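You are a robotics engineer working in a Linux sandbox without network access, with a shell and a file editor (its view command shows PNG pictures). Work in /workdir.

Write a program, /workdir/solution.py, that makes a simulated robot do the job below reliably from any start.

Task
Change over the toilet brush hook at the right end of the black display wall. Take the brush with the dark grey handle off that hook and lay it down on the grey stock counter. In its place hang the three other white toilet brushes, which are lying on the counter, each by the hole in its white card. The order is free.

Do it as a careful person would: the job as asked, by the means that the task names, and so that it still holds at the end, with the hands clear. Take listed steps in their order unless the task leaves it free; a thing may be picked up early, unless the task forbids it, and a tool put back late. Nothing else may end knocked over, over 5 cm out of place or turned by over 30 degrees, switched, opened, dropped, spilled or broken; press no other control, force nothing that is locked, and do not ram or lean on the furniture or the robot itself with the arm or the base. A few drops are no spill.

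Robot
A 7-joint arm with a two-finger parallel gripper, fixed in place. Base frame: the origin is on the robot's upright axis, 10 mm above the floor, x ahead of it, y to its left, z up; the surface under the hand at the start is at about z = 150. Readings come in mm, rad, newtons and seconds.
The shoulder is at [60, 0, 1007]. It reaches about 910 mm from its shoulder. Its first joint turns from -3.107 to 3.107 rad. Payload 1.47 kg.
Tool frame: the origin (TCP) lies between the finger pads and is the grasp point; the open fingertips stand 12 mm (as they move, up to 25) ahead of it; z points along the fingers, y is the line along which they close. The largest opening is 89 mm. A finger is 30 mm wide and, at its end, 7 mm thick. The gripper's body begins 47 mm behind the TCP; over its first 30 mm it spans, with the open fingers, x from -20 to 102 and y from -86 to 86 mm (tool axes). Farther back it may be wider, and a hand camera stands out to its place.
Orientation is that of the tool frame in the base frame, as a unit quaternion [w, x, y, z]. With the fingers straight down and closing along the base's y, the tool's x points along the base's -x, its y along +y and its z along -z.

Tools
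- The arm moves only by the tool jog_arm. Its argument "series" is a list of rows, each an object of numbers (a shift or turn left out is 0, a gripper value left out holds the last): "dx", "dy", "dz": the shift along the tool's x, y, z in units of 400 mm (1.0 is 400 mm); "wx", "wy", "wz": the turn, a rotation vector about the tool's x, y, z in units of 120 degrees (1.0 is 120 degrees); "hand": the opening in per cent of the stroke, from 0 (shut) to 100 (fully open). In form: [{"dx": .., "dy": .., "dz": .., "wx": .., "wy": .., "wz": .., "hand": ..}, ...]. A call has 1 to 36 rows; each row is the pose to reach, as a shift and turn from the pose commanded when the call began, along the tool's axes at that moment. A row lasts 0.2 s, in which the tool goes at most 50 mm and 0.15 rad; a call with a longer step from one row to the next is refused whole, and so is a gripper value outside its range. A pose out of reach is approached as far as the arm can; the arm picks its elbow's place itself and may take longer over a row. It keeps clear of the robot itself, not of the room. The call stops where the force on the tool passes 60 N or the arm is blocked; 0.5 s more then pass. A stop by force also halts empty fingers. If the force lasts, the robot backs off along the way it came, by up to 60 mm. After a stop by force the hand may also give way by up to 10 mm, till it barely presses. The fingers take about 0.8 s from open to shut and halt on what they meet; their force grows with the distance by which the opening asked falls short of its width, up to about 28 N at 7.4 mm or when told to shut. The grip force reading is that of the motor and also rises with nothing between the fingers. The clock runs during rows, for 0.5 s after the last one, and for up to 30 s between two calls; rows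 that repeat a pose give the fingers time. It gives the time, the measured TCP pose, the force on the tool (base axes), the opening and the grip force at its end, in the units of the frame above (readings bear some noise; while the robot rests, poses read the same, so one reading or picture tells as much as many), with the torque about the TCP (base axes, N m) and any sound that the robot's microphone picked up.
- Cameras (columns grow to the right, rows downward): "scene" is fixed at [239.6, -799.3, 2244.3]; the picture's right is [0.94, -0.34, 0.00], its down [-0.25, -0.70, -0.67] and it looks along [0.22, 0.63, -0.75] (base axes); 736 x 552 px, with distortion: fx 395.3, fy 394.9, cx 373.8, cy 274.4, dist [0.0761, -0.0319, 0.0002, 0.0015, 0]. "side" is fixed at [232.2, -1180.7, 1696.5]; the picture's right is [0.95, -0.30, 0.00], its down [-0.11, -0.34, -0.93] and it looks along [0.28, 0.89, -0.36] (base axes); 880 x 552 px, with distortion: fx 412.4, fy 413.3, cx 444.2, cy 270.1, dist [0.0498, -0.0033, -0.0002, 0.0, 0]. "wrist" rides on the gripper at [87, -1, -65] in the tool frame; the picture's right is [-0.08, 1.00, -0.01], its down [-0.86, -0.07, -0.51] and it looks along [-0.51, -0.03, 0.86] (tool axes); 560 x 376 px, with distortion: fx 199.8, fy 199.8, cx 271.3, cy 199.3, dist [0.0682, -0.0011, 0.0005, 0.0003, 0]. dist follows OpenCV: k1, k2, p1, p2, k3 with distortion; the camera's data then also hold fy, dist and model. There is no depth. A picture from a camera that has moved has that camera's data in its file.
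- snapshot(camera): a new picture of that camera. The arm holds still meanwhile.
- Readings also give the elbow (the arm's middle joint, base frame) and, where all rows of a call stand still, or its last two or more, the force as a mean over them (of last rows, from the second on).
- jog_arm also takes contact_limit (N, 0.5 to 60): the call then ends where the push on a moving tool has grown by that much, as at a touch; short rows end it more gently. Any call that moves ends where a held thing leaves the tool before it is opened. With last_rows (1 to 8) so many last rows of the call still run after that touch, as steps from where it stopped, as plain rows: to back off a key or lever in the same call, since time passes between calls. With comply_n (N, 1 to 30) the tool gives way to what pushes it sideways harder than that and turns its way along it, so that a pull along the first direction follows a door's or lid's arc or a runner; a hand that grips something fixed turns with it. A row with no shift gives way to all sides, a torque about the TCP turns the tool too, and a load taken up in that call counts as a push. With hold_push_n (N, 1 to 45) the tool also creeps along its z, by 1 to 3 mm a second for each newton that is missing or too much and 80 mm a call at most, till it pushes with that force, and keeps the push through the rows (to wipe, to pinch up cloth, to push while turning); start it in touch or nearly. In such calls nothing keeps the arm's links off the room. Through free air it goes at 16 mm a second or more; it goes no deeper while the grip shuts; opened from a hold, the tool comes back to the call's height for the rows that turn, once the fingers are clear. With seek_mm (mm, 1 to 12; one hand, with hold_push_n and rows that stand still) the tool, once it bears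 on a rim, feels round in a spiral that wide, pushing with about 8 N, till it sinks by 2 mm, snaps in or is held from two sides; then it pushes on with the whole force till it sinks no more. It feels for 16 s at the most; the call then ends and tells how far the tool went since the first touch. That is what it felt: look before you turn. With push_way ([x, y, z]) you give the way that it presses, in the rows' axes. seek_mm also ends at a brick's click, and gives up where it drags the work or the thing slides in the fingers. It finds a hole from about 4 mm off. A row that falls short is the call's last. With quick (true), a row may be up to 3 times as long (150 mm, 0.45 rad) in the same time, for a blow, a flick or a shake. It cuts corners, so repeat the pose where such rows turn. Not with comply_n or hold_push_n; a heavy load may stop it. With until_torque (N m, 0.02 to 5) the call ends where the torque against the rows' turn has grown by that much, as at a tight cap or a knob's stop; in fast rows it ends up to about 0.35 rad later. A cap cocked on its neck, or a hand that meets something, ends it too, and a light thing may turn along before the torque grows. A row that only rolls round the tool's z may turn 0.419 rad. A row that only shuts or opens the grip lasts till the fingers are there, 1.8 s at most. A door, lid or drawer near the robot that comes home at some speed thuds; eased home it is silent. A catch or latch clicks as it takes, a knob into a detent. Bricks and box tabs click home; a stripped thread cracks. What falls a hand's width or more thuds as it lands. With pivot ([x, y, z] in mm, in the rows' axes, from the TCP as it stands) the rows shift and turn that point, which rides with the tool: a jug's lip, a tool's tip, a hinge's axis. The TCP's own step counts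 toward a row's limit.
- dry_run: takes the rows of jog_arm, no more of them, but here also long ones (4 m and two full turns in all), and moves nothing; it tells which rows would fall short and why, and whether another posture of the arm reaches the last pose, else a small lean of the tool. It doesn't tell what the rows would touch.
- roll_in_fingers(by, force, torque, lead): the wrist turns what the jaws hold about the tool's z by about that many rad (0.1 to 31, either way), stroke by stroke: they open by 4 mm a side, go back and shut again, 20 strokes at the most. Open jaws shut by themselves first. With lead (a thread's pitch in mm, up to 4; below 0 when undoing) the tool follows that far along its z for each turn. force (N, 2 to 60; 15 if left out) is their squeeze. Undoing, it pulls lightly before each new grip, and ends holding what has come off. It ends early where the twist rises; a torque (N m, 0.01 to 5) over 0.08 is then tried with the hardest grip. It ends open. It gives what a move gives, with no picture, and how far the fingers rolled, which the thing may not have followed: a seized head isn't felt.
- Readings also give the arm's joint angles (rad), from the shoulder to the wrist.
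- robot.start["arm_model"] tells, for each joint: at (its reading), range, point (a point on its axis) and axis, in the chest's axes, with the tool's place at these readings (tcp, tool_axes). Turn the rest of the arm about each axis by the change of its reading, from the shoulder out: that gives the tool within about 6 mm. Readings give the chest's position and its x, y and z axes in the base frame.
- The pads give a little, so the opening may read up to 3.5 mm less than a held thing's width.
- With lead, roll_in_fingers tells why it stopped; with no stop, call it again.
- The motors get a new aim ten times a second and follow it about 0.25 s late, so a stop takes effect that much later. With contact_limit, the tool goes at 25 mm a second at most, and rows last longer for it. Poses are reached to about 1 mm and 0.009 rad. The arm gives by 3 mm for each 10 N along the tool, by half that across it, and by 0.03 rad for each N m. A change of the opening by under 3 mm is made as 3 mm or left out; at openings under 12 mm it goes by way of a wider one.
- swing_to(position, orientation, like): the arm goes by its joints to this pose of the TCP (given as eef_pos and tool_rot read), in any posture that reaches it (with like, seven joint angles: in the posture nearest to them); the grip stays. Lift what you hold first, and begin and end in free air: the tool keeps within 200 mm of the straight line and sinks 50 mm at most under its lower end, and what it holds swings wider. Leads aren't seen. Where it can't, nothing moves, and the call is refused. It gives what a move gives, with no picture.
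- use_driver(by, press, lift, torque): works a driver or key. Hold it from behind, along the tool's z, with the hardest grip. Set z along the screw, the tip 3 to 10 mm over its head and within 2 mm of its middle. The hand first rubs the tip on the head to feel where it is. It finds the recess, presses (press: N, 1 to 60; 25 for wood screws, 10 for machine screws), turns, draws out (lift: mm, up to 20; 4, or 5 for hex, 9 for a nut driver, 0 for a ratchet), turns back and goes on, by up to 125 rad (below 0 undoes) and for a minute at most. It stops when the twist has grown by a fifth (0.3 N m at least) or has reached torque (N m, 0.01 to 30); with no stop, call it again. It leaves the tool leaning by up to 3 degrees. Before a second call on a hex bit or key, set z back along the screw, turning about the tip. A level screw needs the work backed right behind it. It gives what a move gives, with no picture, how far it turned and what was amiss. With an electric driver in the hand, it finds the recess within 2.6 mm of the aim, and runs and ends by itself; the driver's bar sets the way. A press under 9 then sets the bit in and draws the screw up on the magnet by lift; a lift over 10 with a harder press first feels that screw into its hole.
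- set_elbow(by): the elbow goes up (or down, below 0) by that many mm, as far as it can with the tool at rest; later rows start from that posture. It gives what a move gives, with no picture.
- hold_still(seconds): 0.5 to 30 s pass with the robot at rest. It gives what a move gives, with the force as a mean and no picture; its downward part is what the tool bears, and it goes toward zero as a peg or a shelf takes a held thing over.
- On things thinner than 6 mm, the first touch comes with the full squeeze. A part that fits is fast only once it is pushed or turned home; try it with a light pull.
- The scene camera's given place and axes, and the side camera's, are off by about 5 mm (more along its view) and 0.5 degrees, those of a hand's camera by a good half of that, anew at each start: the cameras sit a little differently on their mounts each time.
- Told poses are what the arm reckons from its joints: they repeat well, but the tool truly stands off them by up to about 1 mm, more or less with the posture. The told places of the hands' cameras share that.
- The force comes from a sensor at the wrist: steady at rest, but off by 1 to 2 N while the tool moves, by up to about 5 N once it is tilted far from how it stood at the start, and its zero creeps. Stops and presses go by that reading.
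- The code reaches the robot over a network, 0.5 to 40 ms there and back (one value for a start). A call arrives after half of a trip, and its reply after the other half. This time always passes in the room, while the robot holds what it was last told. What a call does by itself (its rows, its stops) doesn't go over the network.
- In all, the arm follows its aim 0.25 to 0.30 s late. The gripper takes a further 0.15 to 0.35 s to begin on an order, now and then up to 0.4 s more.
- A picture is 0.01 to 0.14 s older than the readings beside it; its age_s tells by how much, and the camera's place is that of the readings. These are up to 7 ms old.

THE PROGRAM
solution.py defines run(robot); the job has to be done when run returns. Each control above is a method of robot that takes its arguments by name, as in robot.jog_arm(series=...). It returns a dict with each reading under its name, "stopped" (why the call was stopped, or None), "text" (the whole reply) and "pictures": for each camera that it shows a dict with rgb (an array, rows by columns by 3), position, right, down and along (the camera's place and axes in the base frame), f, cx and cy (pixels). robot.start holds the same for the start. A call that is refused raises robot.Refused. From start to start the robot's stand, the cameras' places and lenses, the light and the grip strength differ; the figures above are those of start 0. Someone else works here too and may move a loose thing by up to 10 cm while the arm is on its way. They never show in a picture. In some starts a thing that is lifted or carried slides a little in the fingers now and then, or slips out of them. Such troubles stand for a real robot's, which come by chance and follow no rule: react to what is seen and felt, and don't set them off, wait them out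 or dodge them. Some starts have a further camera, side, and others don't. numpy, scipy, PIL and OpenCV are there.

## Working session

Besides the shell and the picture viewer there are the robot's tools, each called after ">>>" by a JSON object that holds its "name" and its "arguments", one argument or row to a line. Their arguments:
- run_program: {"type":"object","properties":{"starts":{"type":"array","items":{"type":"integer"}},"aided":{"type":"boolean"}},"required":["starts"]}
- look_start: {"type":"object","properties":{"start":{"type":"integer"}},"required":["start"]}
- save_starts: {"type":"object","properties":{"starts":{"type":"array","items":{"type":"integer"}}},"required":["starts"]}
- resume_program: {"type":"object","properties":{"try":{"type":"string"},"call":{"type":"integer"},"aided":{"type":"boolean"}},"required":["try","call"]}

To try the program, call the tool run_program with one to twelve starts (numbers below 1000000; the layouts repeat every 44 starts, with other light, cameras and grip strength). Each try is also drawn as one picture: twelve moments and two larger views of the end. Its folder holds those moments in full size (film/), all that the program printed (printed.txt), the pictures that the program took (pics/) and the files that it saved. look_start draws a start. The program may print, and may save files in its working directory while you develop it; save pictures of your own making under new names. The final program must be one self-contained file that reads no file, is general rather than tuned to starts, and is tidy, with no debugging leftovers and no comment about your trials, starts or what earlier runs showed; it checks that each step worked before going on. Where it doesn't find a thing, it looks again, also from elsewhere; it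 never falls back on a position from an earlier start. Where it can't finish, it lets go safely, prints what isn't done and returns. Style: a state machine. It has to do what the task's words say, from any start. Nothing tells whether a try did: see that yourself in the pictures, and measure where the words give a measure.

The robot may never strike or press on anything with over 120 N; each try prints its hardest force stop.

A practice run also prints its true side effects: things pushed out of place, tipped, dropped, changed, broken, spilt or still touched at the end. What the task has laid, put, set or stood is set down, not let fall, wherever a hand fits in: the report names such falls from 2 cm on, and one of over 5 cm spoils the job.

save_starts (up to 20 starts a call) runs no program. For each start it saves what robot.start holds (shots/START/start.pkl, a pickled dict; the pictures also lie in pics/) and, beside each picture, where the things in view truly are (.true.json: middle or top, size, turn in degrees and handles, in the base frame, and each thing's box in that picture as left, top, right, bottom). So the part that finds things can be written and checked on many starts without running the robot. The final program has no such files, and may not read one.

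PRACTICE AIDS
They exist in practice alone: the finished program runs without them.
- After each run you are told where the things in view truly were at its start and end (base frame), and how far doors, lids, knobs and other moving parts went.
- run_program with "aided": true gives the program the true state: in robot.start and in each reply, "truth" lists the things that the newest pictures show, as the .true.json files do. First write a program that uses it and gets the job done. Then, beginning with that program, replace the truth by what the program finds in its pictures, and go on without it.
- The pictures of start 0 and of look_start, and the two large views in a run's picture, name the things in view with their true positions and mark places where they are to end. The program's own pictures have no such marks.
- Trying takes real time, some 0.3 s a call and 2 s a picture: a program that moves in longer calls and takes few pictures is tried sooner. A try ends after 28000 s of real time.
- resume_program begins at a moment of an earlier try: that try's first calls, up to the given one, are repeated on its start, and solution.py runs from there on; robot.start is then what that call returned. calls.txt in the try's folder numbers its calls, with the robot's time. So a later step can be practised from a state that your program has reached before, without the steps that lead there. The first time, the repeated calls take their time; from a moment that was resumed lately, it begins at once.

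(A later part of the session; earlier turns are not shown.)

```bash
cd /workdir && sed -n 1,520p solution.py
```

```text
"""Change over the toilet brush hook: the old brush goes onto the counter, the three new ones onto the hook.

The job is a state machine (class Job):

    SURVEY -> FIND_OLD -> UNHOOK -> LAY_DOWN -> MEASURE_HOOK
           -> 3 x (PICK -> HANG) -> CHECK_HOOK -> CHECK_COUNTER -> FINISH

A new brush that lies the wrong way round for hanging goes PICK -> LAY_DOWN first. A step that fails
raises Trouble; whatever is held is then laid down, and the step is taken up again with new pictures.
"""

import collections
import enum
import itertools
import math

import cv2
import numpy as np
from scipy import ndimage, optimize
from scipy.spatial.transform import Rotation

# All lengths are in mm, all angles in radians unless wrapped in rad().
rad = math.radians
EX, EY, EZ = np.eye(3)


class Trouble(Exception):
    """A step did not work out."""


# ---------------------------------------------------------------- geometry

def turn(vector):
    return Rotation.from_rotvec(vector).as_matrix()


def turn_vector(matrix):
    return Rotation.from_matrix(matrix).as_rotvec()


def unit(vectors):
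    return vectors / np.linalg.norm(vectors, axis=-1, keepdims=True)


class Pose:
    """A rigid frame: origin p, axes in the columns of R."""

    def __init__(self, p=(0, 0, 0), R=None):
        self.p = np.array(p, float)
        self.R = np.eye(3) if R is None else np.array(R, float)

    def __call__(self, points):
        return np.asarray(points, float) @ self.R.T + self.p

    def __mul__(self, other):
        return Pose(self(other.p), self.R @ other.R)

    def inverse(self):
        return Pose(-self.R.T @ self.p, self.R.T)

    def shifted(self, by):
        return Pose(self.p + by, self.R)

    def nudged(self, six):
        return self * Pose(six[:3], turn(six[3:6]))

    def near(self, other, distance, angle):
        miss = other.inverse() * self
        return np.linalg.norm(miss.p) < distance and np.linalg.norm(turn_vector(miss.R)) < angle

    @property
    def yaw(self):
        return math.atan2(self.R[1, 0], self.R[0, 0])


def level(p, yaw):
    return Pose(p, turn(yaw * EZ))


def pose_of(reply):
    w, x, y, z = reply["tool_rot"]
    return Pose(reply["eef_pos"], Rotation.from_quat([x, y, z, w]).as_matrix())


def facing(heading, tilt):
    """Tool axes with the camera towards a heading and the fingers tilted from straight down towards it."""
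    return turn(heading * EZ) @ turn(-tilt * EY) @ np.diag([1.0, -1.0, -1.0])


# ---------------------------------------------------------------- the robot's body

def box_distance(points, low, high):
    gap = np.maximum(np.array(low) - points, points - np.array(high))
    return np.linalg.norm(np.maximum(gap, 0), axis=-1) + np.minimum(gap.max(axis=-1), 0)


def post_distance(points, x, y, radius, low, high):
    out = np.hypot(points[..., 0] - x, points[..., 1] - y) - radius
    over = np.maximum(low - points[..., 2], points[..., 2] - high)
    return np.hypot(np.maximum(out, 0), np.maximum(over, 0)) + np.minimum(np.maximum(out, over), 0)


class Body:
    """The arm's kinematics, and its clearance from the mast, the room and its load."""

    # Spheres (x, y, z, radius) round the gripper and its camera, in the tool frame.
    HAND = np.array([[0, 0, -190, 50], [0, 0, -130, 50], [0, 45, -70, 42], [0, -45, -70, 42],
                     [85, 0, -80, 38], [0, 0, -8, 38]], float)
    # Upright cylinders (x, y, radius, low, high) from the chest: the mast and its head.
    MAST = ((-100, 170, 45, -400, 520), (-75, 150, 112, 498, 590))
    COLUMN = (60, 0, 70, -400, 0)
    MARGIN = 45         # the clearance that is wished for
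    WRIST, WRIST_OFFSET = (0, 0, -247), 76      # the wrist lies that far beside this point of the tool

    def __init__(self, start):
        model = start["arm_model"]
        self.chest = np.array(start["chest position"], float)
        self.zero = np.array(model["at"])
        self.limits = np.array(model["range"])
        self.points = np.array(model["point"]) + self.chest
        self.axes = unit(np.array(model["axis"]))
        self.tool = Pose(np.array(model["tcp"]) + self.chest,
                         turn(turn_vector(np.array(model["tool_axes"]).T)))
        self.shoulder = self.points[0]
        self.walls = []     # boxes to keep off always: (frame, low corner, high corner)
        self.goods = []     # boxes that the hand works in, and keeps off while it roams
        self.bumps = []     # postures in which the arm met something
        self.load = np.zeros((0, 4))    # spheres round what the hand holds, in the tool frame

    def forward(self, joints):
        """Tool places, tool axes, joint points and joint axes for rows of joint angles."""
        joints = np.atleast_2d(joints)
        R = np.tile(np.eye(3), (len(joints), 1, 1))
        shift = np.zeros((len(joints), 3))
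        points, axes = [], []
        for point, axis, angle in zip(self.points, self.axes, (joints - self.zero).T):
            points.append(R @ point + shift)
            axes.append(R @ axis)
            R = R @ turn(angle[:, None] * axis)
            shift = points[-1] - R @ point
        return R @ self.tool.p + shift, R @ self.tool.R, np.stack(points, 1), np.stack(axes, 1)

    def solve(self, pose, seeds):
        """The postures that reach a pose, each keeping its seed's third joint."""
        joints = np.array(np.atleast_2d(seeds), float)
        for _ in range(40):
            place, R, points, axes = self.forward(joints)
            error = np.c_[(pose.p - place) / 300, turn_vector(pose.R @ R.transpose(0, 2, 1))]
            done = np.linalg.norm(error, axis=1) < 1e-3
            if done.all():
                break
            J = np.concatenate([np.cross(axes, place[:, None] - points) / 300, axes], axis=2)
            J[:, 2] = 0
            step = (J @ np.linalg.solve(J.transpose(0, 2, 1) @ J + 1e-3 * np.eye(6), error[..., None]))[..., 0]
            step /= np.maximum(1, np.abs(step).max(axis=1, keepdims=True) / 0.4)
            joints += step
            joints[:, :6] = np.clip(joints[:, :6], self.limits[:6, 0], self.limits[:6, 1])
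            joints[:, 6] = (joints[:, 6] + math.pi) % math.tau - math.pi
        return joints[done]

    def spheres(self, joints):
        """Centres and radii of spheres that cover the moving links, and the tool's poses."""
        place, R, points, axes = self.forward(joints)
        shoulder, upper, elbow, wrist, flange = (points[:, i] for i in (0, 2, 3, 4, 6))
        chain = [(shoulder, 95), ((shoulder + upper) / 2, 70), (upper, 70), (elbow, 88),
                 (wrist - 270 * axes[:, 4], 70), (wrist - 180 * axes[:, 4], 55),
                 (wrist - 90 * axes[:, 4], 65), (wrist, 75), (flange - 97 * axes[:, 6], 55)]
        hand = place[:, None] + self.HAND[:, :3] @ R.transpose(0, 2, 1)
        centres = np.concatenate([np.stack([c for c, _ in chain], 1), hand], axis=1)
        return centres, np.r_[[r for _, r in chain], self.HAND[:, 3]], place, R

    def clearance(self, joints, roaming):
        """The least gap for each posture. Unless it is roaming, the hand may go among the goods."""
        centres, radii, place, R = self.spheres(joints)
        if roaming:
            centres = np.concatenate([centres, place[:, None] + self.load[:, :3] @ R.transpose(0, 2, 1)], axis=1)
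            radii = np.r_[radii, self.load[:, 3]]
        apart = np.linalg.norm(centres[:, 11:, None] - centres[:, None, :6], axis=-1) - radii[:6]
        gaps = [apart.min(axis=2) - radii[11:], post_distance(centres[:, 7:] - self.chest, *self.COLUMN) - radii[7:]]
        gaps += [post_distance(centres - self.chest, *post) - radii for post in self.MAST]
        gaps += [100 * np.linalg.norm(np.atleast_2d(joints) - bump, axis=1, keepdims=True) for bump in self.bumps]
        leeway = 0 if roaming else np.r_[[40] * 9, [math.inf] * len(self.HAND)]
        for boxes, extra in ((self.walls, 0), (self.goods, leeway)):
            gaps += [box_distance(frame.inverse()(centres), low, high) - radii + extra for frame, low, high in boxes]
        return np.min([gap.min(axis=1) for gap in gaps], axis=0)

    def stretch(self, pose, shifts):
        """The least distance from the shoulder to the wrist, for a pose moved by each of many shifts."""
        local = (pose(self.WRIST) + shifts - self.shoulder) @ pose.R
        return np.hypot(np.hypot(local[:, 0], local[:, 1]) - self.WRIST_OFFSET, local[:, 2])

    def strain(self, joints):
        """How awkward each posture is: near joint ends, stretched, folded up, leaning back or nearly singular."""
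        margin = np.minimum(joints - self.limits[:, 0], self.limits[:, 1] - joints).min(axis=1)
        wrist = self.forward(joints)[2][:, 4] - self.shoulder
        excess = [(0.4 - margin) / 0.15, (np.linalg.norm(wrist, axis=1) - 615) / 14, (joints[:, 3] - 2.4) / 0.15,
                  (-1 - joints[:, 1]) / 0.1, (170 - np.linalg.norm(wrist[:, :2], axis=1)) / 50,
                  (0.5 - joints[:, 5]) / 0.2]
        return 0.3 * joints[:, 2] ** 2 + (np.maximum(excess, 0) ** 2).sum(axis=0)

    def posture(self, pose, roaming=False, like=None):
        """The best elbow-up posture for a pose, or the one like another, and its cost; (None, inf) out of reach."""
        wrist = pose(self.WRIST) - self.shoulder
        bearing = math.atan2(wrist[1], wrist[0])
        seeds = [[bearing - 0.8 * twist, 0.0, twist, 1.7, roll, 1.3, spin] for twist in np.linspace(-1.2, 1.2, 9)
                 for roll, spin in ((0, -1.6), (0, 1.6), (-1.7, 1.5), (1.7, -1.5))]
        found = self.solve(pose, seeds if like is None else like)
        found = found[found[:, 5] > 0.15]
        if not len(found):
            return None, math.inf
        costs = self.strain(found) + (np.maximum(0, self.MARGIN - self.clearance(found, roaming)) / 15) ** 2
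        return found[costs.argmin()], float(costs.min())


# ---------------------------------------------------------------- moving

class Arm:
    """Straight moves, planned swings and the gripper."""

    STROKE = 89.0
    STRIDE = 0.6        # the most that a joint turns in one swing
    STRAIN = 4.5        # the poorest posture that is accepted

    def __init__(self, robot):
        self.robot = robot
        self.body = Body(robot.start)
        self.reading = robot.start
        self.dice = np.random.default_rng(0)

    @property
    def pose(self):
        return pose_of(self.reading)

    @property
    def joints(self):
        return np.array(self.reading["joint angles"])

    @property
    def width(self):
        return self.reading["grip_width"]

    def follow(self, poses, **options):
        """Go through the poses, one to a row; tell whether nothing stopped the arm."""
        back = self.pose.inverse()
        rows = []
        for pose in poses:
            step = back * pose
            values = np.r_[step.p / 400, turn_vector(step.R) / rad(120)]
            rows.append(dict(zip(("dx", "dy", "dz", "wx", "wy", "wz"), values.tolist())))
        try:
            self.reading = self.robot.jog_arm(series=rows, **options)
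        except self.robot.Refused as refusal:
            raise Trouble(f"a move was refused: {refusal}") from refusal
        return not self.reading["stopped"]

    def line(self, goal, pace=25.0, **options):
        """Go straight to a pose at up to pace mm a row; tell whether it was reached."""
        start = self.pose
        shift, twist = goal.p - start.p, turn_vector(start.R.T @ goal.R)
        count = int(min(36, max(np.linalg.norm(shift) / pace, np.linalg.norm(twist) / 0.1) + 1))
        free = self.follow([Pose(start.p + share * shift, start.R @ turn(share * twist))
                            for share in np.arange(1, count + 1) / count], **options)
        return free and self.at(goal)

    def at(self, goal):
        return self.pose.near(goal, 4, 0.04)

    def grip(self, width):
        self.reading = self.robot.jog_arm(series=[{"hand": min(100.0, 100 * width / self.STROKE)}, {}])
        return self.width

    def rest(self):
        """Let the arm come to rest, and give the force on the tool."""
        self.reading = self.robot.hold_still(seconds=0.5)
        return np.array(self.reading["force"])

    def easiest(self, choices, roaming=False):
        """Of choices (cost, tool poses, answer), the answer that costs least with its postures."""
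        best, least = None, math.inf
        for cost, poses, answer in sorted(choices, key=lambda choice: choice[0]):
            if cost >= least:
                break
            strains = [self.body.posture(pose, roaming)[1] for pose in poses]
            if max(strains) < self.STRAIN and cost + sum(strains) < least:
                best, least = answer, cost + sum(strains)
        return best

    def within_reach(self, pose):
        """The pose, drawn towards the shoulder as far as the arm needs."""
        way = unit((self.body.shoulder - pose.p) * (1, 1, 0))
        nearer = (pose.shifted(step * way) for step in range(0, 100, 5))
        return next((near for near in nearer if self.body.posture(near)[1] < self.STRAIN), pose)

    def travel(self, goal, like=None):
        """Swing to a pose along a joint path that keeps the arm and its load clear."""
        end, _ = self.body.posture(goal, True, like)
        if end is None:
            raise Trouble("a pose is out of reach")
        stride = self.STRIDE
        for bends in (0, 1, 2, 2, 1, 2, 3, 2, 2, 3):
            route = self._route(self.joints, end, bends)
            if route is None:
                continue
            try:
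                if all(self._swing(*leg, stride) for leg in zip(route, route[1:])):
                    return
            except self.robot.Refused:
                stride *= 0.6
        raise Trouble("there is no free way to a pose")

    def _route(self, begin, end, bends):
        """A short, clear path of straight legs in joint space with so many bends, or None."""
        ends = self.body.clearance(np.array([begin, end]), True)

        def survey(routes, shares):
            """For each route, the clearance that it lacks and its strain at these shares of the way."""
            wanted = np.minimum(Body.MARGIN, np.minimum(ends[0] + 120 * shares, ends[1] + 120 * (1 - shares)))
            blend = np.maximum(0, 1 - np.abs(shares[:, None] * (bends + 1) - np.arange(bends + 2)))
            paths, shape = (blend @ routes).reshape(-1, 7), (-1, len(shares))
            return (np.maximum(0, wanted - self.body.clearance(paths, True).reshape(shape)),
                    self.body.strain(paths).reshape(shape))

        best = np.linspace(begin, end, bends + 2)
        for spread in np.geomspace(0.9, 0.1, 28) if bends else ():
            routes = np.tile(best, (30, 1, 1))
            routes[1:, 1:-1] += spread * self.dice.normal(size=(29, bends, 7)) * (self.dice.random((29, 1, 7)) < 0.35)
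            lack, strain = survey(routes, np.linspace(0, 1, 49))
            length = np.sqrt((bends + 1) * (np.diff(routes, axis=1) ** 2).sum(axis=(1, 2)))
            best = routes[np.argmin(lack.max(axis=1) / 10 + lack.mean(axis=1) / 2 + strain.mean(axis=1) + length)]
        lack = survey(best, np.linspace(0, 1, 241))[0].max()
        return best if lack < 12 else None

    def _swing(self, begin, end, stride):
        """Go along a leg in strides so short that the posture carries over; tell whether it did.

        Strides that both bend the elbow and roll the forearm have to be the shortest.
        """
        way = np.abs(end - begin)
        strides = max(way.max(), np.linalg.norm(way[:4]), 3.3 * math.sqrt(way[3] * way[4])) / stride
        for joints in np.linspace(begin, end, int(strides) + 2)[1:]:
            before = self.joints
            stopped = self._stride(joints)
            if stopped:
                if "left the tool" not in stopped:
                    self.body.bumps.append(self.joints)
                    self._stride(before)
                raise Trouble(f"a swing was stopped: {stopped}")
            if np.abs(self.joints - joints).max() > self.STRIDE:
                return False
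        return True

    def _stride(self, joints):
        places, axes, _, _ = self.body.forward(joints)
        x, y, z, w = Rotation.from_matrix(axes[0]).as_quat().tolist()
        self.reading = self.robot.swing_to(position=places[0].tolist(), orientation=[w, x, y, z], like=joints.tolist())
        return self.reading["stopped"]


# ---------------------------------------------------------------- pictures

class View:
    """One picture with its camera. fix corrects the told pose, in the camera's own axes."""

    def __init__(self, picture, fix=None, tool=None, opening=0.0):
        self.rgb = np.asarray(picture["rgb"]).astype(np.float32)
        self.grey = self.rgb.mean(axis=2)
        self.pale = self.rgb.min(axis=2)
        axes = np.array([picture["right"], picture["down"], picture["along"]], float).T
        self.told = Pose(picture["position"], turn(turn_vector(axes)))
        self.pose = self.told * (fix or Pose())
        self.focal = np.array([picture["f"], picture.get("fy", picture["f"])], float)
        self.centre = np.array([picture["cx"], picture["cy"]], float)
        self.dist = np.array(picture.get("dist", np.zeros(5)), float)
        self.tool = tool
        self.open = np.pad(np.ones(np.array(self.grey.shape) - 4, np.float32), 2)
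        if tool is not None:
            self._mask_gripper(opening / 2)

    def _mask_gripper(self, half):
        tip = fingertip_reach(2 * half) + 4
        parts = [[(x, y, z) for x in (-20, 31) for y in (-62, 62) for z in (-60, -45)]]
        for side in (-1, 1):
            pad = [(x, side * y, tip - 40) for x in (-19, 19) for y in (half - 3, half + 22)]
            parts.append(pad + [(x, side * y, tip) for x in (-19, 19) for y in (half - 3, half + 13)])
            parts.append(pad + [(x, side * y, -48) for x in (-22, 22) for y in (12, half + 55)])
        for corners in parts:
            outline = self.project(self.tool(corners)).clip(-3000, 3000).astype(np.int32)
            cv2.fillConvexPoly(self.open, cv2.convexHull(outline), 0)

    def project(self, points):
        local = (points - self.pose.p) @ self.pose.R
        depth = np.maximum(local[..., 2], 0.45 * np.hypot(local[..., 0], local[..., 1]) + 1e-6)
        x, y = local[..., 0] / depth, local[..., 1] / depth
        k1, k2, p1, p2, k3 = self.dist
        r2 = x * x + y * y
        radial = 1 + r2 * (k1 + r2 * (k2 + r2 * k3))
        bent = np.stack([x * radial + 2 * p1 * x * y + p2 * (r2 + 2 * x * x),
                         y * radial + p1 * (r2 + 2 * y * y) + 2 * p2 * x * y], axis=-1)
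        return bent * self.focal + self.centre

    def rays(self, pixels):
        K = np.array([[self.focal[0], 0, self.centre[0]], [0, self.focal[1], self.centre[1]], [0, 0, 1]])
        flat = cv2.undistortPoints(np.asarray(pixels, float).reshape(-1, 1, 2), K, self.dist)[:, 0]
        return unit(np.c_[flat, np.ones(len(flat))]) @ self.pose.R.T

    def read(self, image, points):
        """The image's values at a 2-D array of world points, and which of them are in sight."""
        pixels = self.project(points)
        return sample(image, pixels), sample(self.open, pixels) > 0.99


def fingertip_reach(opening):
    """How far the fingertips stand ahead of the TCP."""
    return 25 - 13 * (opening / 89) ** 2.5


def sample(image, pixels):
    pixels = pixels.astype(np.float32)
    return cv2.remap(image, pixels[..., 0], pixels[..., 1], cv2.INTER_LINEAR, borderMode=cv2.BORDER_REPLICATE)


def blur(image, sigma):
    return cv2.GaussianBlur(image, (0, 0), sigma)


def peak_shift(left, middle, right):
    """The offset of a parabola's top from the middle one of three samples."""
    return np.clip(0.5 * (right - left) / np.maximum(2 * middle - left - right, 1e-9), -0.5, 0.5)


def floor_plan(centre, half, cell):
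    """A level square of points round centre: rows run along y, columns along x."""
    steps = np.arange(-half, half + cell, cell)
    return centre + steps[None, :, None] * EX + steps[:, None, None] * EY


def grain(view, plan):
    """The fine texture that a view shows on a plane, with plain edges held down."""
    grey, seen = view.read(view.grey, plan)
    fine = blur(grey, 0.8) - blur(grey, 3)
    return fine / np.sqrt(blur(fine * fine, 3) + 0.3) * seen, seen


def calibrate(views, centre):
    """The hand camera's correction and the counter's height, from its grain in several views."""
    unknown = np.zeros(7 + 6 * len(views))
    spread = np.r_[[3] * 3, [0.006] * 3, 20, np.tile([0.35] * 3 + [0.0008] * 3, len(views))]

    def on_counter(values, index, rays):
        values = values * spread
        pose = views[index].told.nudged(values[7 + 6 * index:]).nudged(values)
        rays = rays @ pose.R.T
        return pose.p[:2] + rays[:, :2] * ((centre[2] + values[6] - pose.p[2]) / rays[:, 2:])

    def misfit(values):
        return np.concatenate([(on_counter(values, i, a) - on_counter(values, j, b)).ravel()
                               for i, j, a, b in pairs])

    for search in (24, 5):
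        plan = floor_plan(centre + unknown[6] * spread[6] * EZ, 400, 1.25)
        pairs = match_grain(views, plan, search)
        if sum(len(pair[2]) for pair in pairs) < 40:
            raise Trouble("the counter's top is not seen well enough")
        for scale in (8, 3, 1, 0.6):
            weights = 1 / np.hypot(scale, misfit(unknown)) / 1.5
            unknown = optimize.least_squares(lambda v: np.r_[misfit(v) * weights, v], unknown, max_nfev=5).x
        fix = Pose().nudged(unknown * spread)
        for view in views:
            view.pose = view.told * fix
    return fix, centre[2] + unknown[6] * spread[6]


def match_grain(views, plan, search, half=16):
    """For each pair of views, the rays (camera axes) to patches of a plane that both show."""
    grains = [grain(view, plan) for view in views]
    whole = [ndimage.minimum_filter(seen, 2 * half + 9) for _, seen in grains]
    cell = plan[0, 1, 0] - plan[0, 0, 0]
    spots = range(half + search, len(plan) - half - search, 24)
    pairs = []
    for i, j in zip(*np.triu_indices(len(views), 1)):
        first, second = [], []
        for row, col in ((r, c) for r in spots for c in spots if whole[i][r, c] and whole[j][r, c]):
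            wide = half + search
            score = cv2.matchTemplate(grains[j][0][row - wide:row + wide, col - wide:col + wide],
                                      grains[i][0][row - half:row + half, col - half:col + half],
                                      cv2.TM_CCOEFF_NORMED)
            r, c = np.unravel_index(score.argmax(), score.shape)
            if score[r, c] > 0.45 and 0 < min(r, c) and max(r, c) < 2 * search \
                    and (score > 0.7 * score[r, c]).sum() < 14:
                shift = (c - search + peak_shift(*score[r, c - 1:c + 2]),
                         r - search + peak_shift(*score[r - 1:r + 2, c]), 0)
                first.append(plan[row, col])
                second.append(plan[row, col] + cell * np.array(shift))
        if first:
            pairs.append((i, j, views[i].pose.inverse()(first), views[j].pose.inverse()(second)))
    return pairs


# ---------------------------------------------------------------- fitting outlines to pictures

def edge(begin, end, spacing=3.0, radii=(0, 0), flat=0.0):
    """Rows (point, tangent, radius, flattening in z) along an edge that has the thing on its left as seen."""
    begin, end = np.array(begin, float), np.array(end, float)
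    count = int(np.linalg.norm(end - begin) / spacing) + 2
    return np.c_[np.linspace(begin, end, count), np.tile(unit(end - begin), (count, 1)),
                 np.linspace(*radii, count), np.full(count, flat)]


def rod(begin, end, radii, spacing=3.0, flat=0.0):
    """Both sides of a round or oval rod."""
    return np.r_[edge(begin, end, spacing, radii, flat), edge(end, begin, spacing, radii[::-1], flat)]


def silhouette(outline, eye):
    """Where an outline's edges lie when seen from eye, and their outward directions."""
    points, tangents, radii, flat = np.split(outline, (3, 6, 7), axis=1)
    sight = eye - points
    sight -= tangents * (sight * tangents).sum(axis=1, keepdims=True)
    outward = np.cross(tangents, unit(sight))
    radii = radii * (1 - flat * outward[:, 2:] ** 2)
```

```bash
cd /workdir && sed -n 520,695p solution.py
```

```text
    radii = radii * (1 - flat * outward[:, 2:] ** 2)
    share = np.minimum(radii / np.linalg.norm(sight, axis=1, keepdims=True), 0.9)
    return points + radii * (share * unit(sight) + np.sqrt(1 - share ** 2) * outward), outward


def find_edges(view, image, outline, pose, search, rising):
    """Look across each edge, up to search mm, for where the image drops outwards; a rise counts by a share."""
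    points, outward = silhouette(outline, pose.inverse()(view.pose.p))
    pixels = view.project(pose(points))
    along = unit(view.project(pose(points + 0.5 * outline[:, 3:6])) - pixels)
    across = view.project(pose(points + outward)) - pixels
    across -= along * (across * along).sum(axis=1, keepdims=True)
    reach = np.maximum(2.0, search * np.linalg.norm(across, axis=1))
    across = unit(across)
    steps = np.arange(-2 * int(min(reach.max(), 40)) - 4, 2 * int(min(reach.max(), 40)) + 5) / 2
    profile = np.mean([sample(image, (pixels + side * along)[:, None] + steps[:, None] * across[:, None])
                       for side in (-1.5, -0.5, 0.5, 1.5)], axis=0)
    drop = -ndimage.gaussian_filter1d(profile, 1.6, axis=1, order=1, mode="nearest")
    drop = np.maximum(drop, -rising * drop)
    crests = drop * (drop == ndimage.maximum_filter1d(drop, 3, axis=1))
    crests = (crests * np.maximum(0, 1 - (steps / (1.3 * reach[:, None])) ** 2))[:, 1:-1]
    best = crests.argmax(axis=1) + 1
    before, top, after = (drop[np.arange(len(best)), best + k] for k in (-1, 0, 1))
    offset = steps[best] + peak_shift(before, top, after) / 2
    seen = sample(view.open, pixels[None])[0] > 0.99
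    weight = seen * crests.any(axis=1) * np.clip((top - 1) / 2, 0, 1)
    return points, pixels + offset[:, None] * across, across, weight, seen


def fit_outline(sights, pose, spread, searches, tolerance, rising=0.0):
    """Move a pose till its outlines lie on the edges of the sights (view, image, outline).

    spread tells how far the pose may be off. Returns the pose and, for each sight, one value
    per outline row: 1 within tolerance (pixels) of an edge, 0 off it, NaN out of sight.
    """
    change, spread = np.zeros(6), np.array(spread)

    def misfit(values):
        moved = pose.nudged(values * spread)
        return np.concatenate([((view.project(moved(points)) - found) * across).sum(axis=1)
                               for (view, _, _), (points, found, across, _, _) in zip(sights, edges)])

    for search in searches:
        edges = [find_edges(*sight, pose.nudged(change * spread), search, rising) for sight in sights]
        strength = np.concatenate([found[3] for found in edges])
        for scale in np.geomspace(max(tolerance, search), max(tolerance / 2, search / 6), 5):
            errors = misfit(change)
            J = np.array([(misfit(change + 0.01 * step) - errors) / 0.01 for step in np.eye(6)])
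            weighted = J * strength / (1 + (errors / scale) ** 2) ** 2
            change -= np.linalg.solve(weighted @ J.T + np.eye(6), weighted @ errors + change)
    hits = np.where(np.concatenate([found[4] for found in edges]),
                    (np.abs(misfit(change)) < tolerance) & (strength > 0.2), np.nan)
    return pose.nudged(change * spread), np.split(hits, np.cumsum([len(s[2]) for s in sights])[:-1])


def support(hits):
    """The share of the edge rows in sight that lie on an edge; a few rows alone count for little."""
    return float(np.nansum(hits) / (np.isfinite(hits).sum() + 2))


# ---------------------------------------------------------------- the things, and finding them

WIRE_RADIUS = 2.3
TIP = np.array([-18.5, 0, 9.3])     # from the hook's bend; its x runs to the wall, its z up
CARD_LENGTH, CARD_WIDTH, CARD_OFFSET = 166.2, 79.7, 11.3
SHAFT_HEIGHT = 11.5


class Brush:
    """A kind of brush. Its frame lies at the top of the bare white shaft, x towards the hole."""

    def __init__(self, hole, balance, height, parts, discs, face=0):
        self.face = face            # 1 with a wide card on the +z side of the handle, -1 on the other
        self.hole = np.array([hole, 0, 3 * face])   # between the handle's eye and the card's wider hole
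        self.balance = balance      # x of the centre of mass
        self.height = height        # of the shaft's axis when it lies flat
        self.parts = parts          # outlines, the shaft's first; each has to fit where it is in sight
        self.discs = np.array(discs, float)     # (x, y, radius) of discs that cover it

    def parts_in_sight(self, views, pose):
        return [part for part in self.parts
                if sum(view.read(view.grey, pose([part[:, :3]]))[1].sum() for view in views) >= 12]

    def fit(self, views, guesses, spread, shaft_only=False, in_hand=False):
        """The pose near one of the guesses that suits the views best, and how well they bear it out (0 to 1).

        In the hand a brush may be darker than what is behind it, and the first guess is much the likeliest.
        """
        parts = self.parts[:1] if shaft_only else self.parts_in_sight(views, guesses[0])
        if not parts:
            return guesses[0], 0.0
        if len(parts) == 1:
            spread = np.multiply(spread, (0, 1, 1, 0, 1, 1))
        middle = Pose(self.balance * EX)
        outline = np.concatenate(parts)
        outline[:, 0] -= self.balance
        sights = [(view, view.pale, outline) for view in views]
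        starts = [(guesses[0], (3, 1.5, 1), 0.12 * in_hand)] + [(guess, (12, 6, 3, 1.5, 1), 0) for guess in guesses]
        best, most, merit = None, None, -1
        for guess, searches, bonus in starts:
            pose, hits = fit_outline(sights, guess * middle, spread, searches, 1.2, 0.8 * in_hand)
            hits = np.split(np.array(hits), np.cumsum([len(part) for part in parts])[:-1], axis=1)
            shares = [support(part) for part in hits]
            if np.mean(shares) > merit + 0.02:
                best, most, merit = pose * middle.inverse(), shares, np.mean(shares) + bonus
            if min(most) > 0.85:
                break
        return best, (min(most) + np.mean(most)) / 2


def carded_brush(face):
    w, z = CARD_WIDTH / 2, face * CARD_OFFSET
    shaft = rod((-18, 0, 0), (-190, 0, 0), (10.3, 8.7), 4)
    rim = np.r_[edge((7, -w, z), (CARD_LENGTH - 7, -w, z)), edge((CARD_LENGTH - 7, w, z), (7, w, z)),
                edge((CARD_LENGTH, 7 - w, z), (CARD_LENGTH, w - 7, z))]
    corner = [((8, w), (5, w)), ((1.9, w - 0.7), (0.7, w - 1.9)), ((0, w - 4.5), (0, 25))]
    corners = np.concatenate([np.r_[edge((x0, y0, z), (x1, y1, z), 1), edge((x1, -y1, z), (x0, -y0, z), 1)]
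                              for (x0, y0), (x1, y1) in corner])
    discs = [(x, 0, 46) for x in (20, 62, 104, 146)] + [(x, 0, 24) for x in range(-200, -20, 32)]
    discs += [(-240, 0, 36), (-275, 22 * face, 36)]
    return Brush(145.2, -110, SHAFT_HEIGHT, [shaft, rim, corners], discs, face)


CARD_UP, CARD_DOWN = carded_brush(1), carded_brush(-1)
OLD_BRUSH = Brush(132.5, -130, 17,
                  [rod((-4, 0, 0), (-180, 0, 0), (11.1, 9.3), 4, 0.18), edge((0, -5, 8.5), (0, 5, 8.5), 0.7)],
                  [(x, 3, 24) for x in range(-230, 180, 30)] + [(-250, -25, 44), (-285, -25, 44)])


def strip_means(image, cell):
    """A function that gives the image's mean over a strip placed relative to each cell."""
    def strip(x0, x1, y, width):
        mean = cv2.blur(image, (int((x1 - x0) / cell) | 1, int(width / cell) | 1))
        return np.roll(mean, (-round(y / cell), -round((x0 + x1) / 2 / cell)), axis=(0, 1))
    return strip


def peaks_of(score, size, least, count=8):
    peaks = np.argwhere((score == ndimage.maximum_filter(score, size)) & (score > least))
    return sorted(map(tuple, peaks), key=lambda peak: -score[peak])[:count]


def spot_lying(view, kind, centre, half):
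    """Rough poses of lying brushes: a pale shaft with a wide card or a dark handle at one end, and bristles."""
    cell = 4.0
    plan = floor_plan(centre + kind.height * EZ, half, cell)
    pale, seen = view.read(blur(view.pale, 0.6), plan)
    pale = np.log(np.where(seen, pale, np.median(pale[seen]) if seen.any() else 0) + 20).astype(np.float32)
    size, middle = pale.shape, (len(pale) - 1) / 2
    best, heading = np.zeros(size, np.float32), np.zeros(size)
    for degrees in range(0, 360, 3):
        spin = cv2.getRotationMatrix2D((middle, middle), degrees, 1)
        strip = strip_means(cv2.warpAffine(pale, spin, size, borderMode=cv2.BORDER_REPLICATE), cell)
        white, ground = [], []
        for x in (-185, -125, -65):
            white.append(strip(x, x + 50, 0, 8))
            ground.append(np.maximum(strip(x, x + 50, 22, 8), strip(x, x + 50, -22, 8)))
        for y in (-26, 26) if kind.face else ():
            white += [strip(8, 32, y, 12), strip(50, 150, y, 12)]
            ground += [strip(-32, -8, y, 12), strip(-130, -40, y, 12)]
        white, ground = np.array(white), np.array(ground)
        bristles = ground.mean(axis=0) - strip(-265, -215, 0, 52)
        if kind.face:
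            ends = [bristles, white.mean(axis=0) - strip(180, 200, 0, 60) + 0.2]
        else:
            ends = [bristles + 0.2, ground.mean(axis=0) - strip(8, 48, 0, 8),
                    (strip(-20, -4, 0, 8) - strip(4, 20, 0, 8)) / 5]
        contrast = np.log(np.clip([*(white - ground), *ends], 1e-4, 0.4)).mean(axis=0)
        score = np.exp(contrast - 2.5 * white.std(axis=0) - 2 * ground.std(axis=0))
        score = cv2.warpAffine(score, spin, size, flags=cv2.WARP_INVERSE_MAP | cv2.INTER_LINEAR)
        heading[score > best] = rad(degrees)
        best = np.maximum(best, score)
    return [(level(plan[peak], heading[peak]), float(best[peak])) for peak in peaks_of(best, 19, 0.08)]


def spot_hanging(views, frame, low, high):
```

```bash
cd /workdir && sed -n 755,1110p solution.py
```

```text
def counter_top(views, plan):
    """The cells of a plan that lie safely within the counter's edges."""
    grained = bare_counter(views, plan)[1]
    rows, cols = (np.flatnonzero(count > 0.12 * count.max()) for count in (grained.sum(axis=1), grained.sum(axis=0)))
    top = np.zeros_like(grained)
    top[1:rows.max(), cols.min() + 5:max(0, cols.max() - 25)] = True
    return top


# ---------------------------------------------------------------- looking around

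class Eyes:
    """Takes pictures, and carries the hand camera to where they are taken."""

    SHIFTS = [np.zeros(3)] + [size * way for size in (-90, -50, -20, 20, 50, 90) for way in np.eye(3)]
    TURNS = list(itertools.product((0, -10, 10, -20, 20), repeat=2))

    def __init__(self, robot, arm):
        self.robot, self.arm = robot, arm
        self.fix = Pose()
        self.latest = View(robot.start["pictures"]["wrist"], tool=arm.pose, opening=arm.width)
        self.mount = arm.pose.inverse()(self.latest.pose.p)

    def scene(self):
        return View(self.robot.snapshot(camera="scene")["pictures"]["scene"])

    def hand(self):
        """A picture is a little older than its readings, so the arm comes to rest first."""
        self.arm.rest()
        picture = self.robot.snapshot(camera="wrist")["pictures"]["wrist"]
        self.latest = View(picture, self.fix, self.arm.pose, self.arm.width)
        return self.latest

    def would_see(self, points):
        """Whether all these points, given in the tool frame, are in the hand camera's sight."""
        return self.latest.read(self.latest.grey, self.latest.tool([points]))[1].all()

    def tour(self, frame, stops, subject, stray):
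        """Pictures of the subject's points from near each stop (camera place, heading, tilt) in a frame."""
        views = []
        for place, heading, tilt in stops:
            place = place + self.arm.dice.uniform(-stray, stray, 3)
            choices = []
            for left, up in self.TURNS:
                R = frame.R @ facing(rad(heading + left), rad(tilt + up))
                for shift in self.SHIFTS:
                    pose = Pose(frame(place + shift) - R @ self.mount, R)
                    if self.would_see(pose.inverse()(frame(subject))):
                        choices.append((np.linalg.norm(shift) / 25 + math.hypot(left, up) / 20, [pose], pose))
            pose = self.arm.easiest(choices, roaming=True)
            if pose:
                self.arm.travel(pose)
                views.append(self.hand())
        if len(views) < min(2, len(stops)):
            raise Trouble("the camera cannot be brought into place")
        return views


# ---------------------------------------------------------------- the job

class State(enum.Enum):
    SURVEY = enum.auto()
    FIND_OLD = enum.auto()
    UNHOOK = enum.auto()
    LAY_DOWN = enum.auto()
    MEASURE_HOOK = enum.auto()
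    PICK = enum.auto()
    HANG = enum.auto()
    CHECK_HOOK = enum.auto()
    CHECK_COUNTER = enum.auto()
    FINISH = enum.auto()


# Tours of the hand camera: its stops (place, heading, tilt), and points that it has to see.
# They are laid out round the middle of the counter's brushes, the hook's bend and the old brush's shaft.
CALIBRATION_TOUR = [((-40, 20, 330), 0, 40), ((-70, 150, 330), 90, -5)], [(0, 0, 0)]
COUNTER_TOUR = [((-110, 20, 380), -90, 25), ((-20, -70, 380), -80, 38), ((70, 100, 370), -70, 35)], [(0, 0, 0)]
WIDE_TOUR = [((80, -60, 400), -70, 30), ((-20, 190, 380), -80, 35), ((-150, -120, 400), -90, 35)], [(0, 0, 0)]
WALL_TOUR = ([((-140, 260, 580), 55, 114), ((-270, 170, 610), 45, 111), ((-200, 280, 710), 45, 100)],
             [(0, 640, 480), (0, 640, 740)])
HOOK_TOUR = ([((-160, -76, 25), 0, 105), ((-145, -128, -22), 10, 118), ((-175, -92, -95), 0, 128)],
             [(-25, 3, 15), (40, 0, -5)])
SHAFT_TOUR = [((-170, -140, -30), 12, 120), ((-210, -20, -40), 0, 125)], [(0, 0, 15), (0, 0, -60)]

UPRIGHT = np.array([EZ, EY, -EX]).T     # a hanging brush's axes in the hook's frame
# Ways (cost, turn) to hold a brush at the hook's tip. Leaning by half the tip's rise suits the hole
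# best; another lean or some twist may leave the wrist more room.
ATTITUDES = [(abs(13 - lean) / 3 + twist / 8, np.radians((0, lean, twist)))
             for lean in (13, 16, 10, 7) for twist in (0, 5, 10, 15)]
SLOTS = (130, 82, 34)                   # where the new brushes go, behind the hook's bend
IN_FRONT = -45                          # a new brush there is just clear of the tip
BESIDE = np.array([-15, -105, 0])       # from there to where it waits
EYE_PLAY = 3.7                          # this lift puts the wire in the middle of a hanging brush's eye
THREADED = 20                           # a brush there is safely on the hook
WORKTOP = 905                           # roughly a counter's height; SURVEY measures it
HOVER = 120                             # a brush this far above the counter is clear of the things on it
JAWS = 40                               # the opening for going round a shaft
FINGERTIPS = np.array([(x, y, fingertip_reach(19)) for x in (-15, 15) for y in (-15, 15)])      # round a shaft
PLAN_HALF, PLAN_CELL = 480, 1.5         # the size and the step of the counter's plan
LIKELY = 0.5                            # the least support for a fit where a thing is expected
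SURE = 0.72                             # and where it is searched for

# How far a guessed pose may be off: three shifts, three turns.
LYING = (15, 15, 2, 0.1, 0.02, 0.1)
PROPPED = (15, 15, 12, 0.3, 0.08, 0.1)
LAID = (10, 10, 4, 0, 0.03, 0.1)
HANGING = (8, 8, 8, 0, 0.03, 0.03)
HUNG = (3, 8, 8, 0.2, 0.05, 0.05)
HELD = (15, 2, 4, 0.08, 0.15, 0.03)


def grasp(x, tilt, depth):
    """The tool's pose in a brush's frame.

    The tapered shaft is pinched where it leaves the pads towards the hole: at x, depth behind the fingertips.
    """
    R = facing(0, tilt)
    return Pose(x * EX - R @ (15, 0, FINGERTIPS[0, 2] - depth), R)


def bite(grip):
    """How far the fingertips reach past the shaft's axis."""
    return -grip(FINGERTIPS)[:, 2].min()


class Pickup:
    """A way to take a lying brush, as tool poses in its frame.

    The counter lets the fingertips only just past the shaft's axis. Rocking the closed hand from the
    first tilt to a greater one, while the brush's head rests on the counter, gives a deeper hold.
    """

    BITE = 9.5

    def __init__(self, x, first, last):
        depth = self.BITE / math.cos(first) - 30 * max(0.0, math.tan(first))
        self.close, self.hold = grasp(x, first, depth), grasp(x, last, depth)
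        # The brush's card rises meanwhile, so the hand turns somewhat farther than the hold does.
        tilts = np.linspace(first, last + 0.14 * (last - first), 13)[1:] if last > first else ()
        grips = [grasp(x, tilt, depth) for tilt in tilts]
        self.rocking = [grip.shifted((bite(grip) - self.BITE + 1) * EZ) for grip in grips]
        self.end = (self.rocking or [self.close])[-1]
        self.stations = [self.close, self.end, self.end.shifted(HOVER * EZ)] if self.rocking else [self.close]


class Job:
    """The state machine. Each state's method does one step, checks it and returns the next state."""

    PATIENCE = 6        # failures of one state, counted anew after each brush that is hung
    MOST_STEPS = 70
    MOST_SHIFTS = 7

    def __init__(self, robot):
        self.robot = robot
        self.arm = Arm(robot)
        self.eyes = Eyes(robot, self.arm)
        self.state = State.SURVEY
        self.failures = collections.Counter()
        self.counter = None         # frame on the counter's top amid the brushes, x to the wall
        self.plan = None            # a grid of points at its height
        self.top = None             # which of them lie on its top
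        self.counter_views = []     # pictures of the counter, kept while the hand stays there
        self.vacated = None         # where the held brush lay
        self.hook = None            # frame at the hook's bend
        self.hook_measured = False
        self.pickups = {}           # for each kind of new brush, the (cost, Pickup) that reach the hook
        self.flops = []             # the last tool pose of each pickup that failed
        self.old_pose = None        # where the old brush hangs
        self.old_off = False
        self.old_lies = False
        self.shifts = 0             # how often a new brush was moved only to take it anew
        self.kind = None            # the kind of brush in the hand
        self.held = None            # its pose in the tool frame
        self.hung = {}              # the kind of brush at each taken place along the hook

    def run(self):
        steps = {State.SURVEY: self.survey, State.FIND_OLD: self.find_old, State.UNHOOK: self.unhook,
                 State.LAY_DOWN: self.lay_down, State.MEASURE_HOOK: self.measure_hook,
                 State.PICK: self.pick, State.HANG: self.hang,
                 State.CHECK_HOOK: self.check_hook, State.CHECK_COUNTER: self.check_counter}
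        for _ in range(self.MOST_STEPS):
            if self.state is State.FINISH:
                break
            try:
                self.state = steps[self.state]()
            except (Trouble, self.robot.Refused) as trouble:
                print(f"{self.state.name}: {trouble}")
                self.failures[self.state] += 1
                self.state = self.next_step() if self.failures[self.state] < self.PATIENCE else State.FINISH
        self.finish()

    def next_step(self):
        if self.kind and not self.gripping():
            self.hold(None)
        if self.kind:
            return State.LAY_DOWN
        if self.counter is None:
            return State.SURVEY
        if not self.old_off:
            return State.FIND_OLD
        if not self.hook_measured:
            return State.MEASURE_HOOK
        return State.PICK if len(self.hung) < len(SLOTS) else State.CHECK_COUNTER

    # ------------------------------------------------------------ states

    def survey(self):
        """Find the counter by the brushes on it, and calibrate the hand camera on its top."""
        shoulder = self.arm.body.shoulder
        views = [self.eyes.scene()]
        if self.failures[State.SURVEY]:
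            stops = [((200, 0, 330), heading, 45) for heading in (-100, -50, 0)]
            views += self.eyes.tour(Pose(shoulder), stops, [(200, 0, -100)], self.stray)
        worktop = np.r_[shoulder[:2], WORKTOP]
        spots = [(pose((-70, 0, -SHAFT_HEIGHT)), score) for view in views
                 for pose, score in spot_lying(view, CARD_UP, worktop, 1050)]
        if not spots:
            raise Trouble("no brushes are seen")
        places, scores = map(np.array, zip(*spots))
        groups = (np.linalg.norm(places - places[:, None], axis=2) < 220) * scores ** 4
        middle = np.average(places, axis=0, weights=groups[groups.sum(axis=1).argmax()])
        bearing = math.atan2(*(middle - shoulder)[1::-1])
        counter = level(middle, bearing + (room_heading(views) - bearing) % rad(90))
        self.furnish(counter)
        self.arm.grip(JAWS)
        views = self.eyes.tour(counter, *COUNTER_TOUR, self.stray)
        views += self.eyes.tour(counter, *CALIBRATION_TOUR, self.stray)
        self.eyes.fix, middle[2] = calibrate(views, middle)
        counter = level(middle, bearing + (room_heading(views) - bearing) % rad(90))
        if not find_lying(views[:3], counter, LYING):
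            raise Trouble("no brushes are seen on the counter")
        self.plan = counter(floor_plan(np.zeros(3), PLAN_HALF, PLAN_CELL))
        self.top = counter_top(views, self.plan)
        self.counter = counter
        return self.next_step()

    def find_old(self):
        """Find the dark-handled brush that hangs farthest to the right, and the hook through its eye."""
        room = Pose(self.arm.body.shoulder, self.counter.R)
        views = self.eyes.tour(self.counter, *WALL_TOUR, self.stray)
        fits = [OLD_BRUSH.fit(views, [Pose(place, room.R @ UPRIGHT)], HANGING)
                for place, _ in spot_hanging(views, room, (280, -100, 300), (850, 520, 750))]
        poses = [pose for pose, share in fits if share > SURE]
        if not poses:
            raise Trouble("the brush with the dark grey handle is not seen")
        pose = min(poses, key=lambda pose: room.inverse()(pose.p)[1:].sum())
        eye = Pose(pose(OLD_BRUSH.hole + EYE_PLAY * EX), room.R)
        self.furnish(self.counter, eye * Pose(-25 * EX))
        views = self.eyes.tour(eye * Pose(-25 * EX), *HOOK_TOUR, self.stray / 2)
        views_of_shaft = self.eyes.tour(Pose(pose.p, room.R), *SHAFT_TOUR, self.stray)
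        pose, share = OLD_BRUSH.fit(views_of_shaft, [pose], HANGING)
        eye = Pose(pose(OLD_BRUSH.hole + EYE_PLAY * EX), room.R)
        hook, tip_share = fit_hook(views, eye, range(-10, -140, -10), (8, 2, 3, 0.003, 0.003, 0.003))
        if share < LIKELY or tip_share < 0.3:
            raise Trouble("the hook's tip is not seen")
        self.old_pose, self.hook = pose, hook
        self.furnish(self.counter, hook)
        return State.UNHOOK

    def unhook(self):
        """Take the old brush at its balance point and draw it off the hook."""
        arm, pose = self.arm, self.old_pose
        choices = []
        for tilt, twist in itertools.product((30, 25, 20), (0, 8, 16)):
            grip = Pose(R=turn(rad(twist) * EX)) * grasp(OLD_BRUSH.balance + 3, rad(tilt), 11)
            choices.append(((30 - tilt + twist) / 4, [self.on_hook(OLD_BRUSH, IN_FRONT - 15) * grip], grip))
        grip = arm.easiest(choices)
        if not grip:
            raise Trouble("the old brush is out of reach")
        arm.grip(JAWS + 15)
        ready = pose * grip.shifted(80 * EZ)
        arm.travel(ready)
        again, share = OLD_BRUSH.fit([self.eyes.hand()], [pose], (8, 8, 1, 0, 0.003, 0.03))
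        if share < LIKELY or np.linalg.norm(again.p - pose.p) > 5:
            raise Trouble("the old brush has moved")
        try:
            self.take(OLD_BRUSH, pose, grip)
            arm.line(arm.pose.shifted(EYE_PLAY * EZ), 1)
            depth = self.depth()
            if not (self.draw(IN_FRONT + 5) and self.see_held(16) and self.depth() < TIP[0] - 9):
                if self.gripping():
                    self.draw(depth)
                raise Trouble("the old brush does not come off the hook")
            self.draw(IN_FRONT - 15)
        except Trouble:
            self.let_go(JAWS)
            arm.line(arm.pose.shifted(self.hook.R @ (-50, 0, 0)), 10)
            raise
        self.old_off = True
        arm.line(self.aside(arm.pose, arm.joints))
        return self.next_step()

    def lay_down(self):
        """Lay the held brush on a bare part of the counter."""
        kind = self.kind
        views, self.counter_views = self.counter_views, []
        vacated = self.vacated if views else None
        views = views or self.eyes.tour(self.counter, *COUNTER_TOUR, self.stray)
        self.see_held()
        place = (self.free_place(views, vacated)
                 or self.free_place(views + self.eyes.tour(self.counter, *WIDE_TOUR, self.stray), vacated)
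                 or self.vacated)
        if not place:
            raise Trouble("there is no room on the counter")
        self.set_down(place, 25)
        if kind is OLD_BRUSH and not self.see_old([self.eyes.hand()], [level(place.p, place.yaw)]):
            return State.CHECK_COUNTER
        return self.next_step()

    def measure_hook(self):
        """Measure the hook's tip closely, with the wrist posed much as it is for hanging."""
        views = self.eyes.tour(self.hook, *HOOK_TOUR, self.stray / 2)
        hook, share = fit_hook(views, Pose(self.hook.p, self.counter.R), (0, -10, 10, -20, 20),
                               (8, 4, 4, 0.003, 0.003, 0.003))
        if share < LIKELY:
            raise Trouble("the hook's tip is not seen")
        self.hook, self.hook_measured = hook, True
        return self.next_step()

    def pick(self):
        """Pick up a new brush: to hang it, or else to lay it where it can be taken for hanging."""
        arm = self.arm
        arm.grip(JAWS)
        self.counter_views = self.eyes.tour(self.counter, *COUNTER_TOUR, self.stray)
        brushes = find_lying(self.counter_views, self.counter, LYING)
        if not brushes:
            self.counter_views += self.eyes.tour(self.counter, *WIDE_TOUR, self.stray)
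            brushes = find_lying(self.counter_views, self.counter, PROPPED)
        if not brushes:
            raise Trouble("no new brush is seen on the counter")
        self.pickups = self.pickups or {kind: self.pickups_for_hanging(kind) for kind in (CARD_UP, CARD_DOWN)}
        choice = arm.easiest([choice for brush in brushes for choice in self.ways_to_take(*brush)])
        if not choice:
            raise Trouble("no new brush is within reach")
        kind, pose, pickup = choice
        for move, height in ((arm.travel, HOVER), (arm.line, 40)):
            move(arm.within_reach((pose * pickup.close).shifted(height * EZ)))
            again, share = kind.fit([self.eyes.hand()], [pose], (5, 5, 0.5, 0.02, 0.004, 0.03))
            if share < LIKELY or np.linalg.norm(again.p - pose.p) > 5:
                self.rise()
                raise Trouble("the brush has moved")
            pose = again
        self.flops.append(pose * pickup.end)
        try:
            self.take(kind, pose, pickup.close)
            if pickup.rocking and not arm.follow([pose * grip for grip in pickup.rocking], contact_limit=12):
                raise Trouble("the hand meets something as it rocks")
        except Trouble:
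            self.let_go(JAWS)
            raise
        finally:
            self.rise()
        self.vacated = pose
        self.shifts += not pickup.rocking
        self.hold(kind, pickup.hold.inverse())
```

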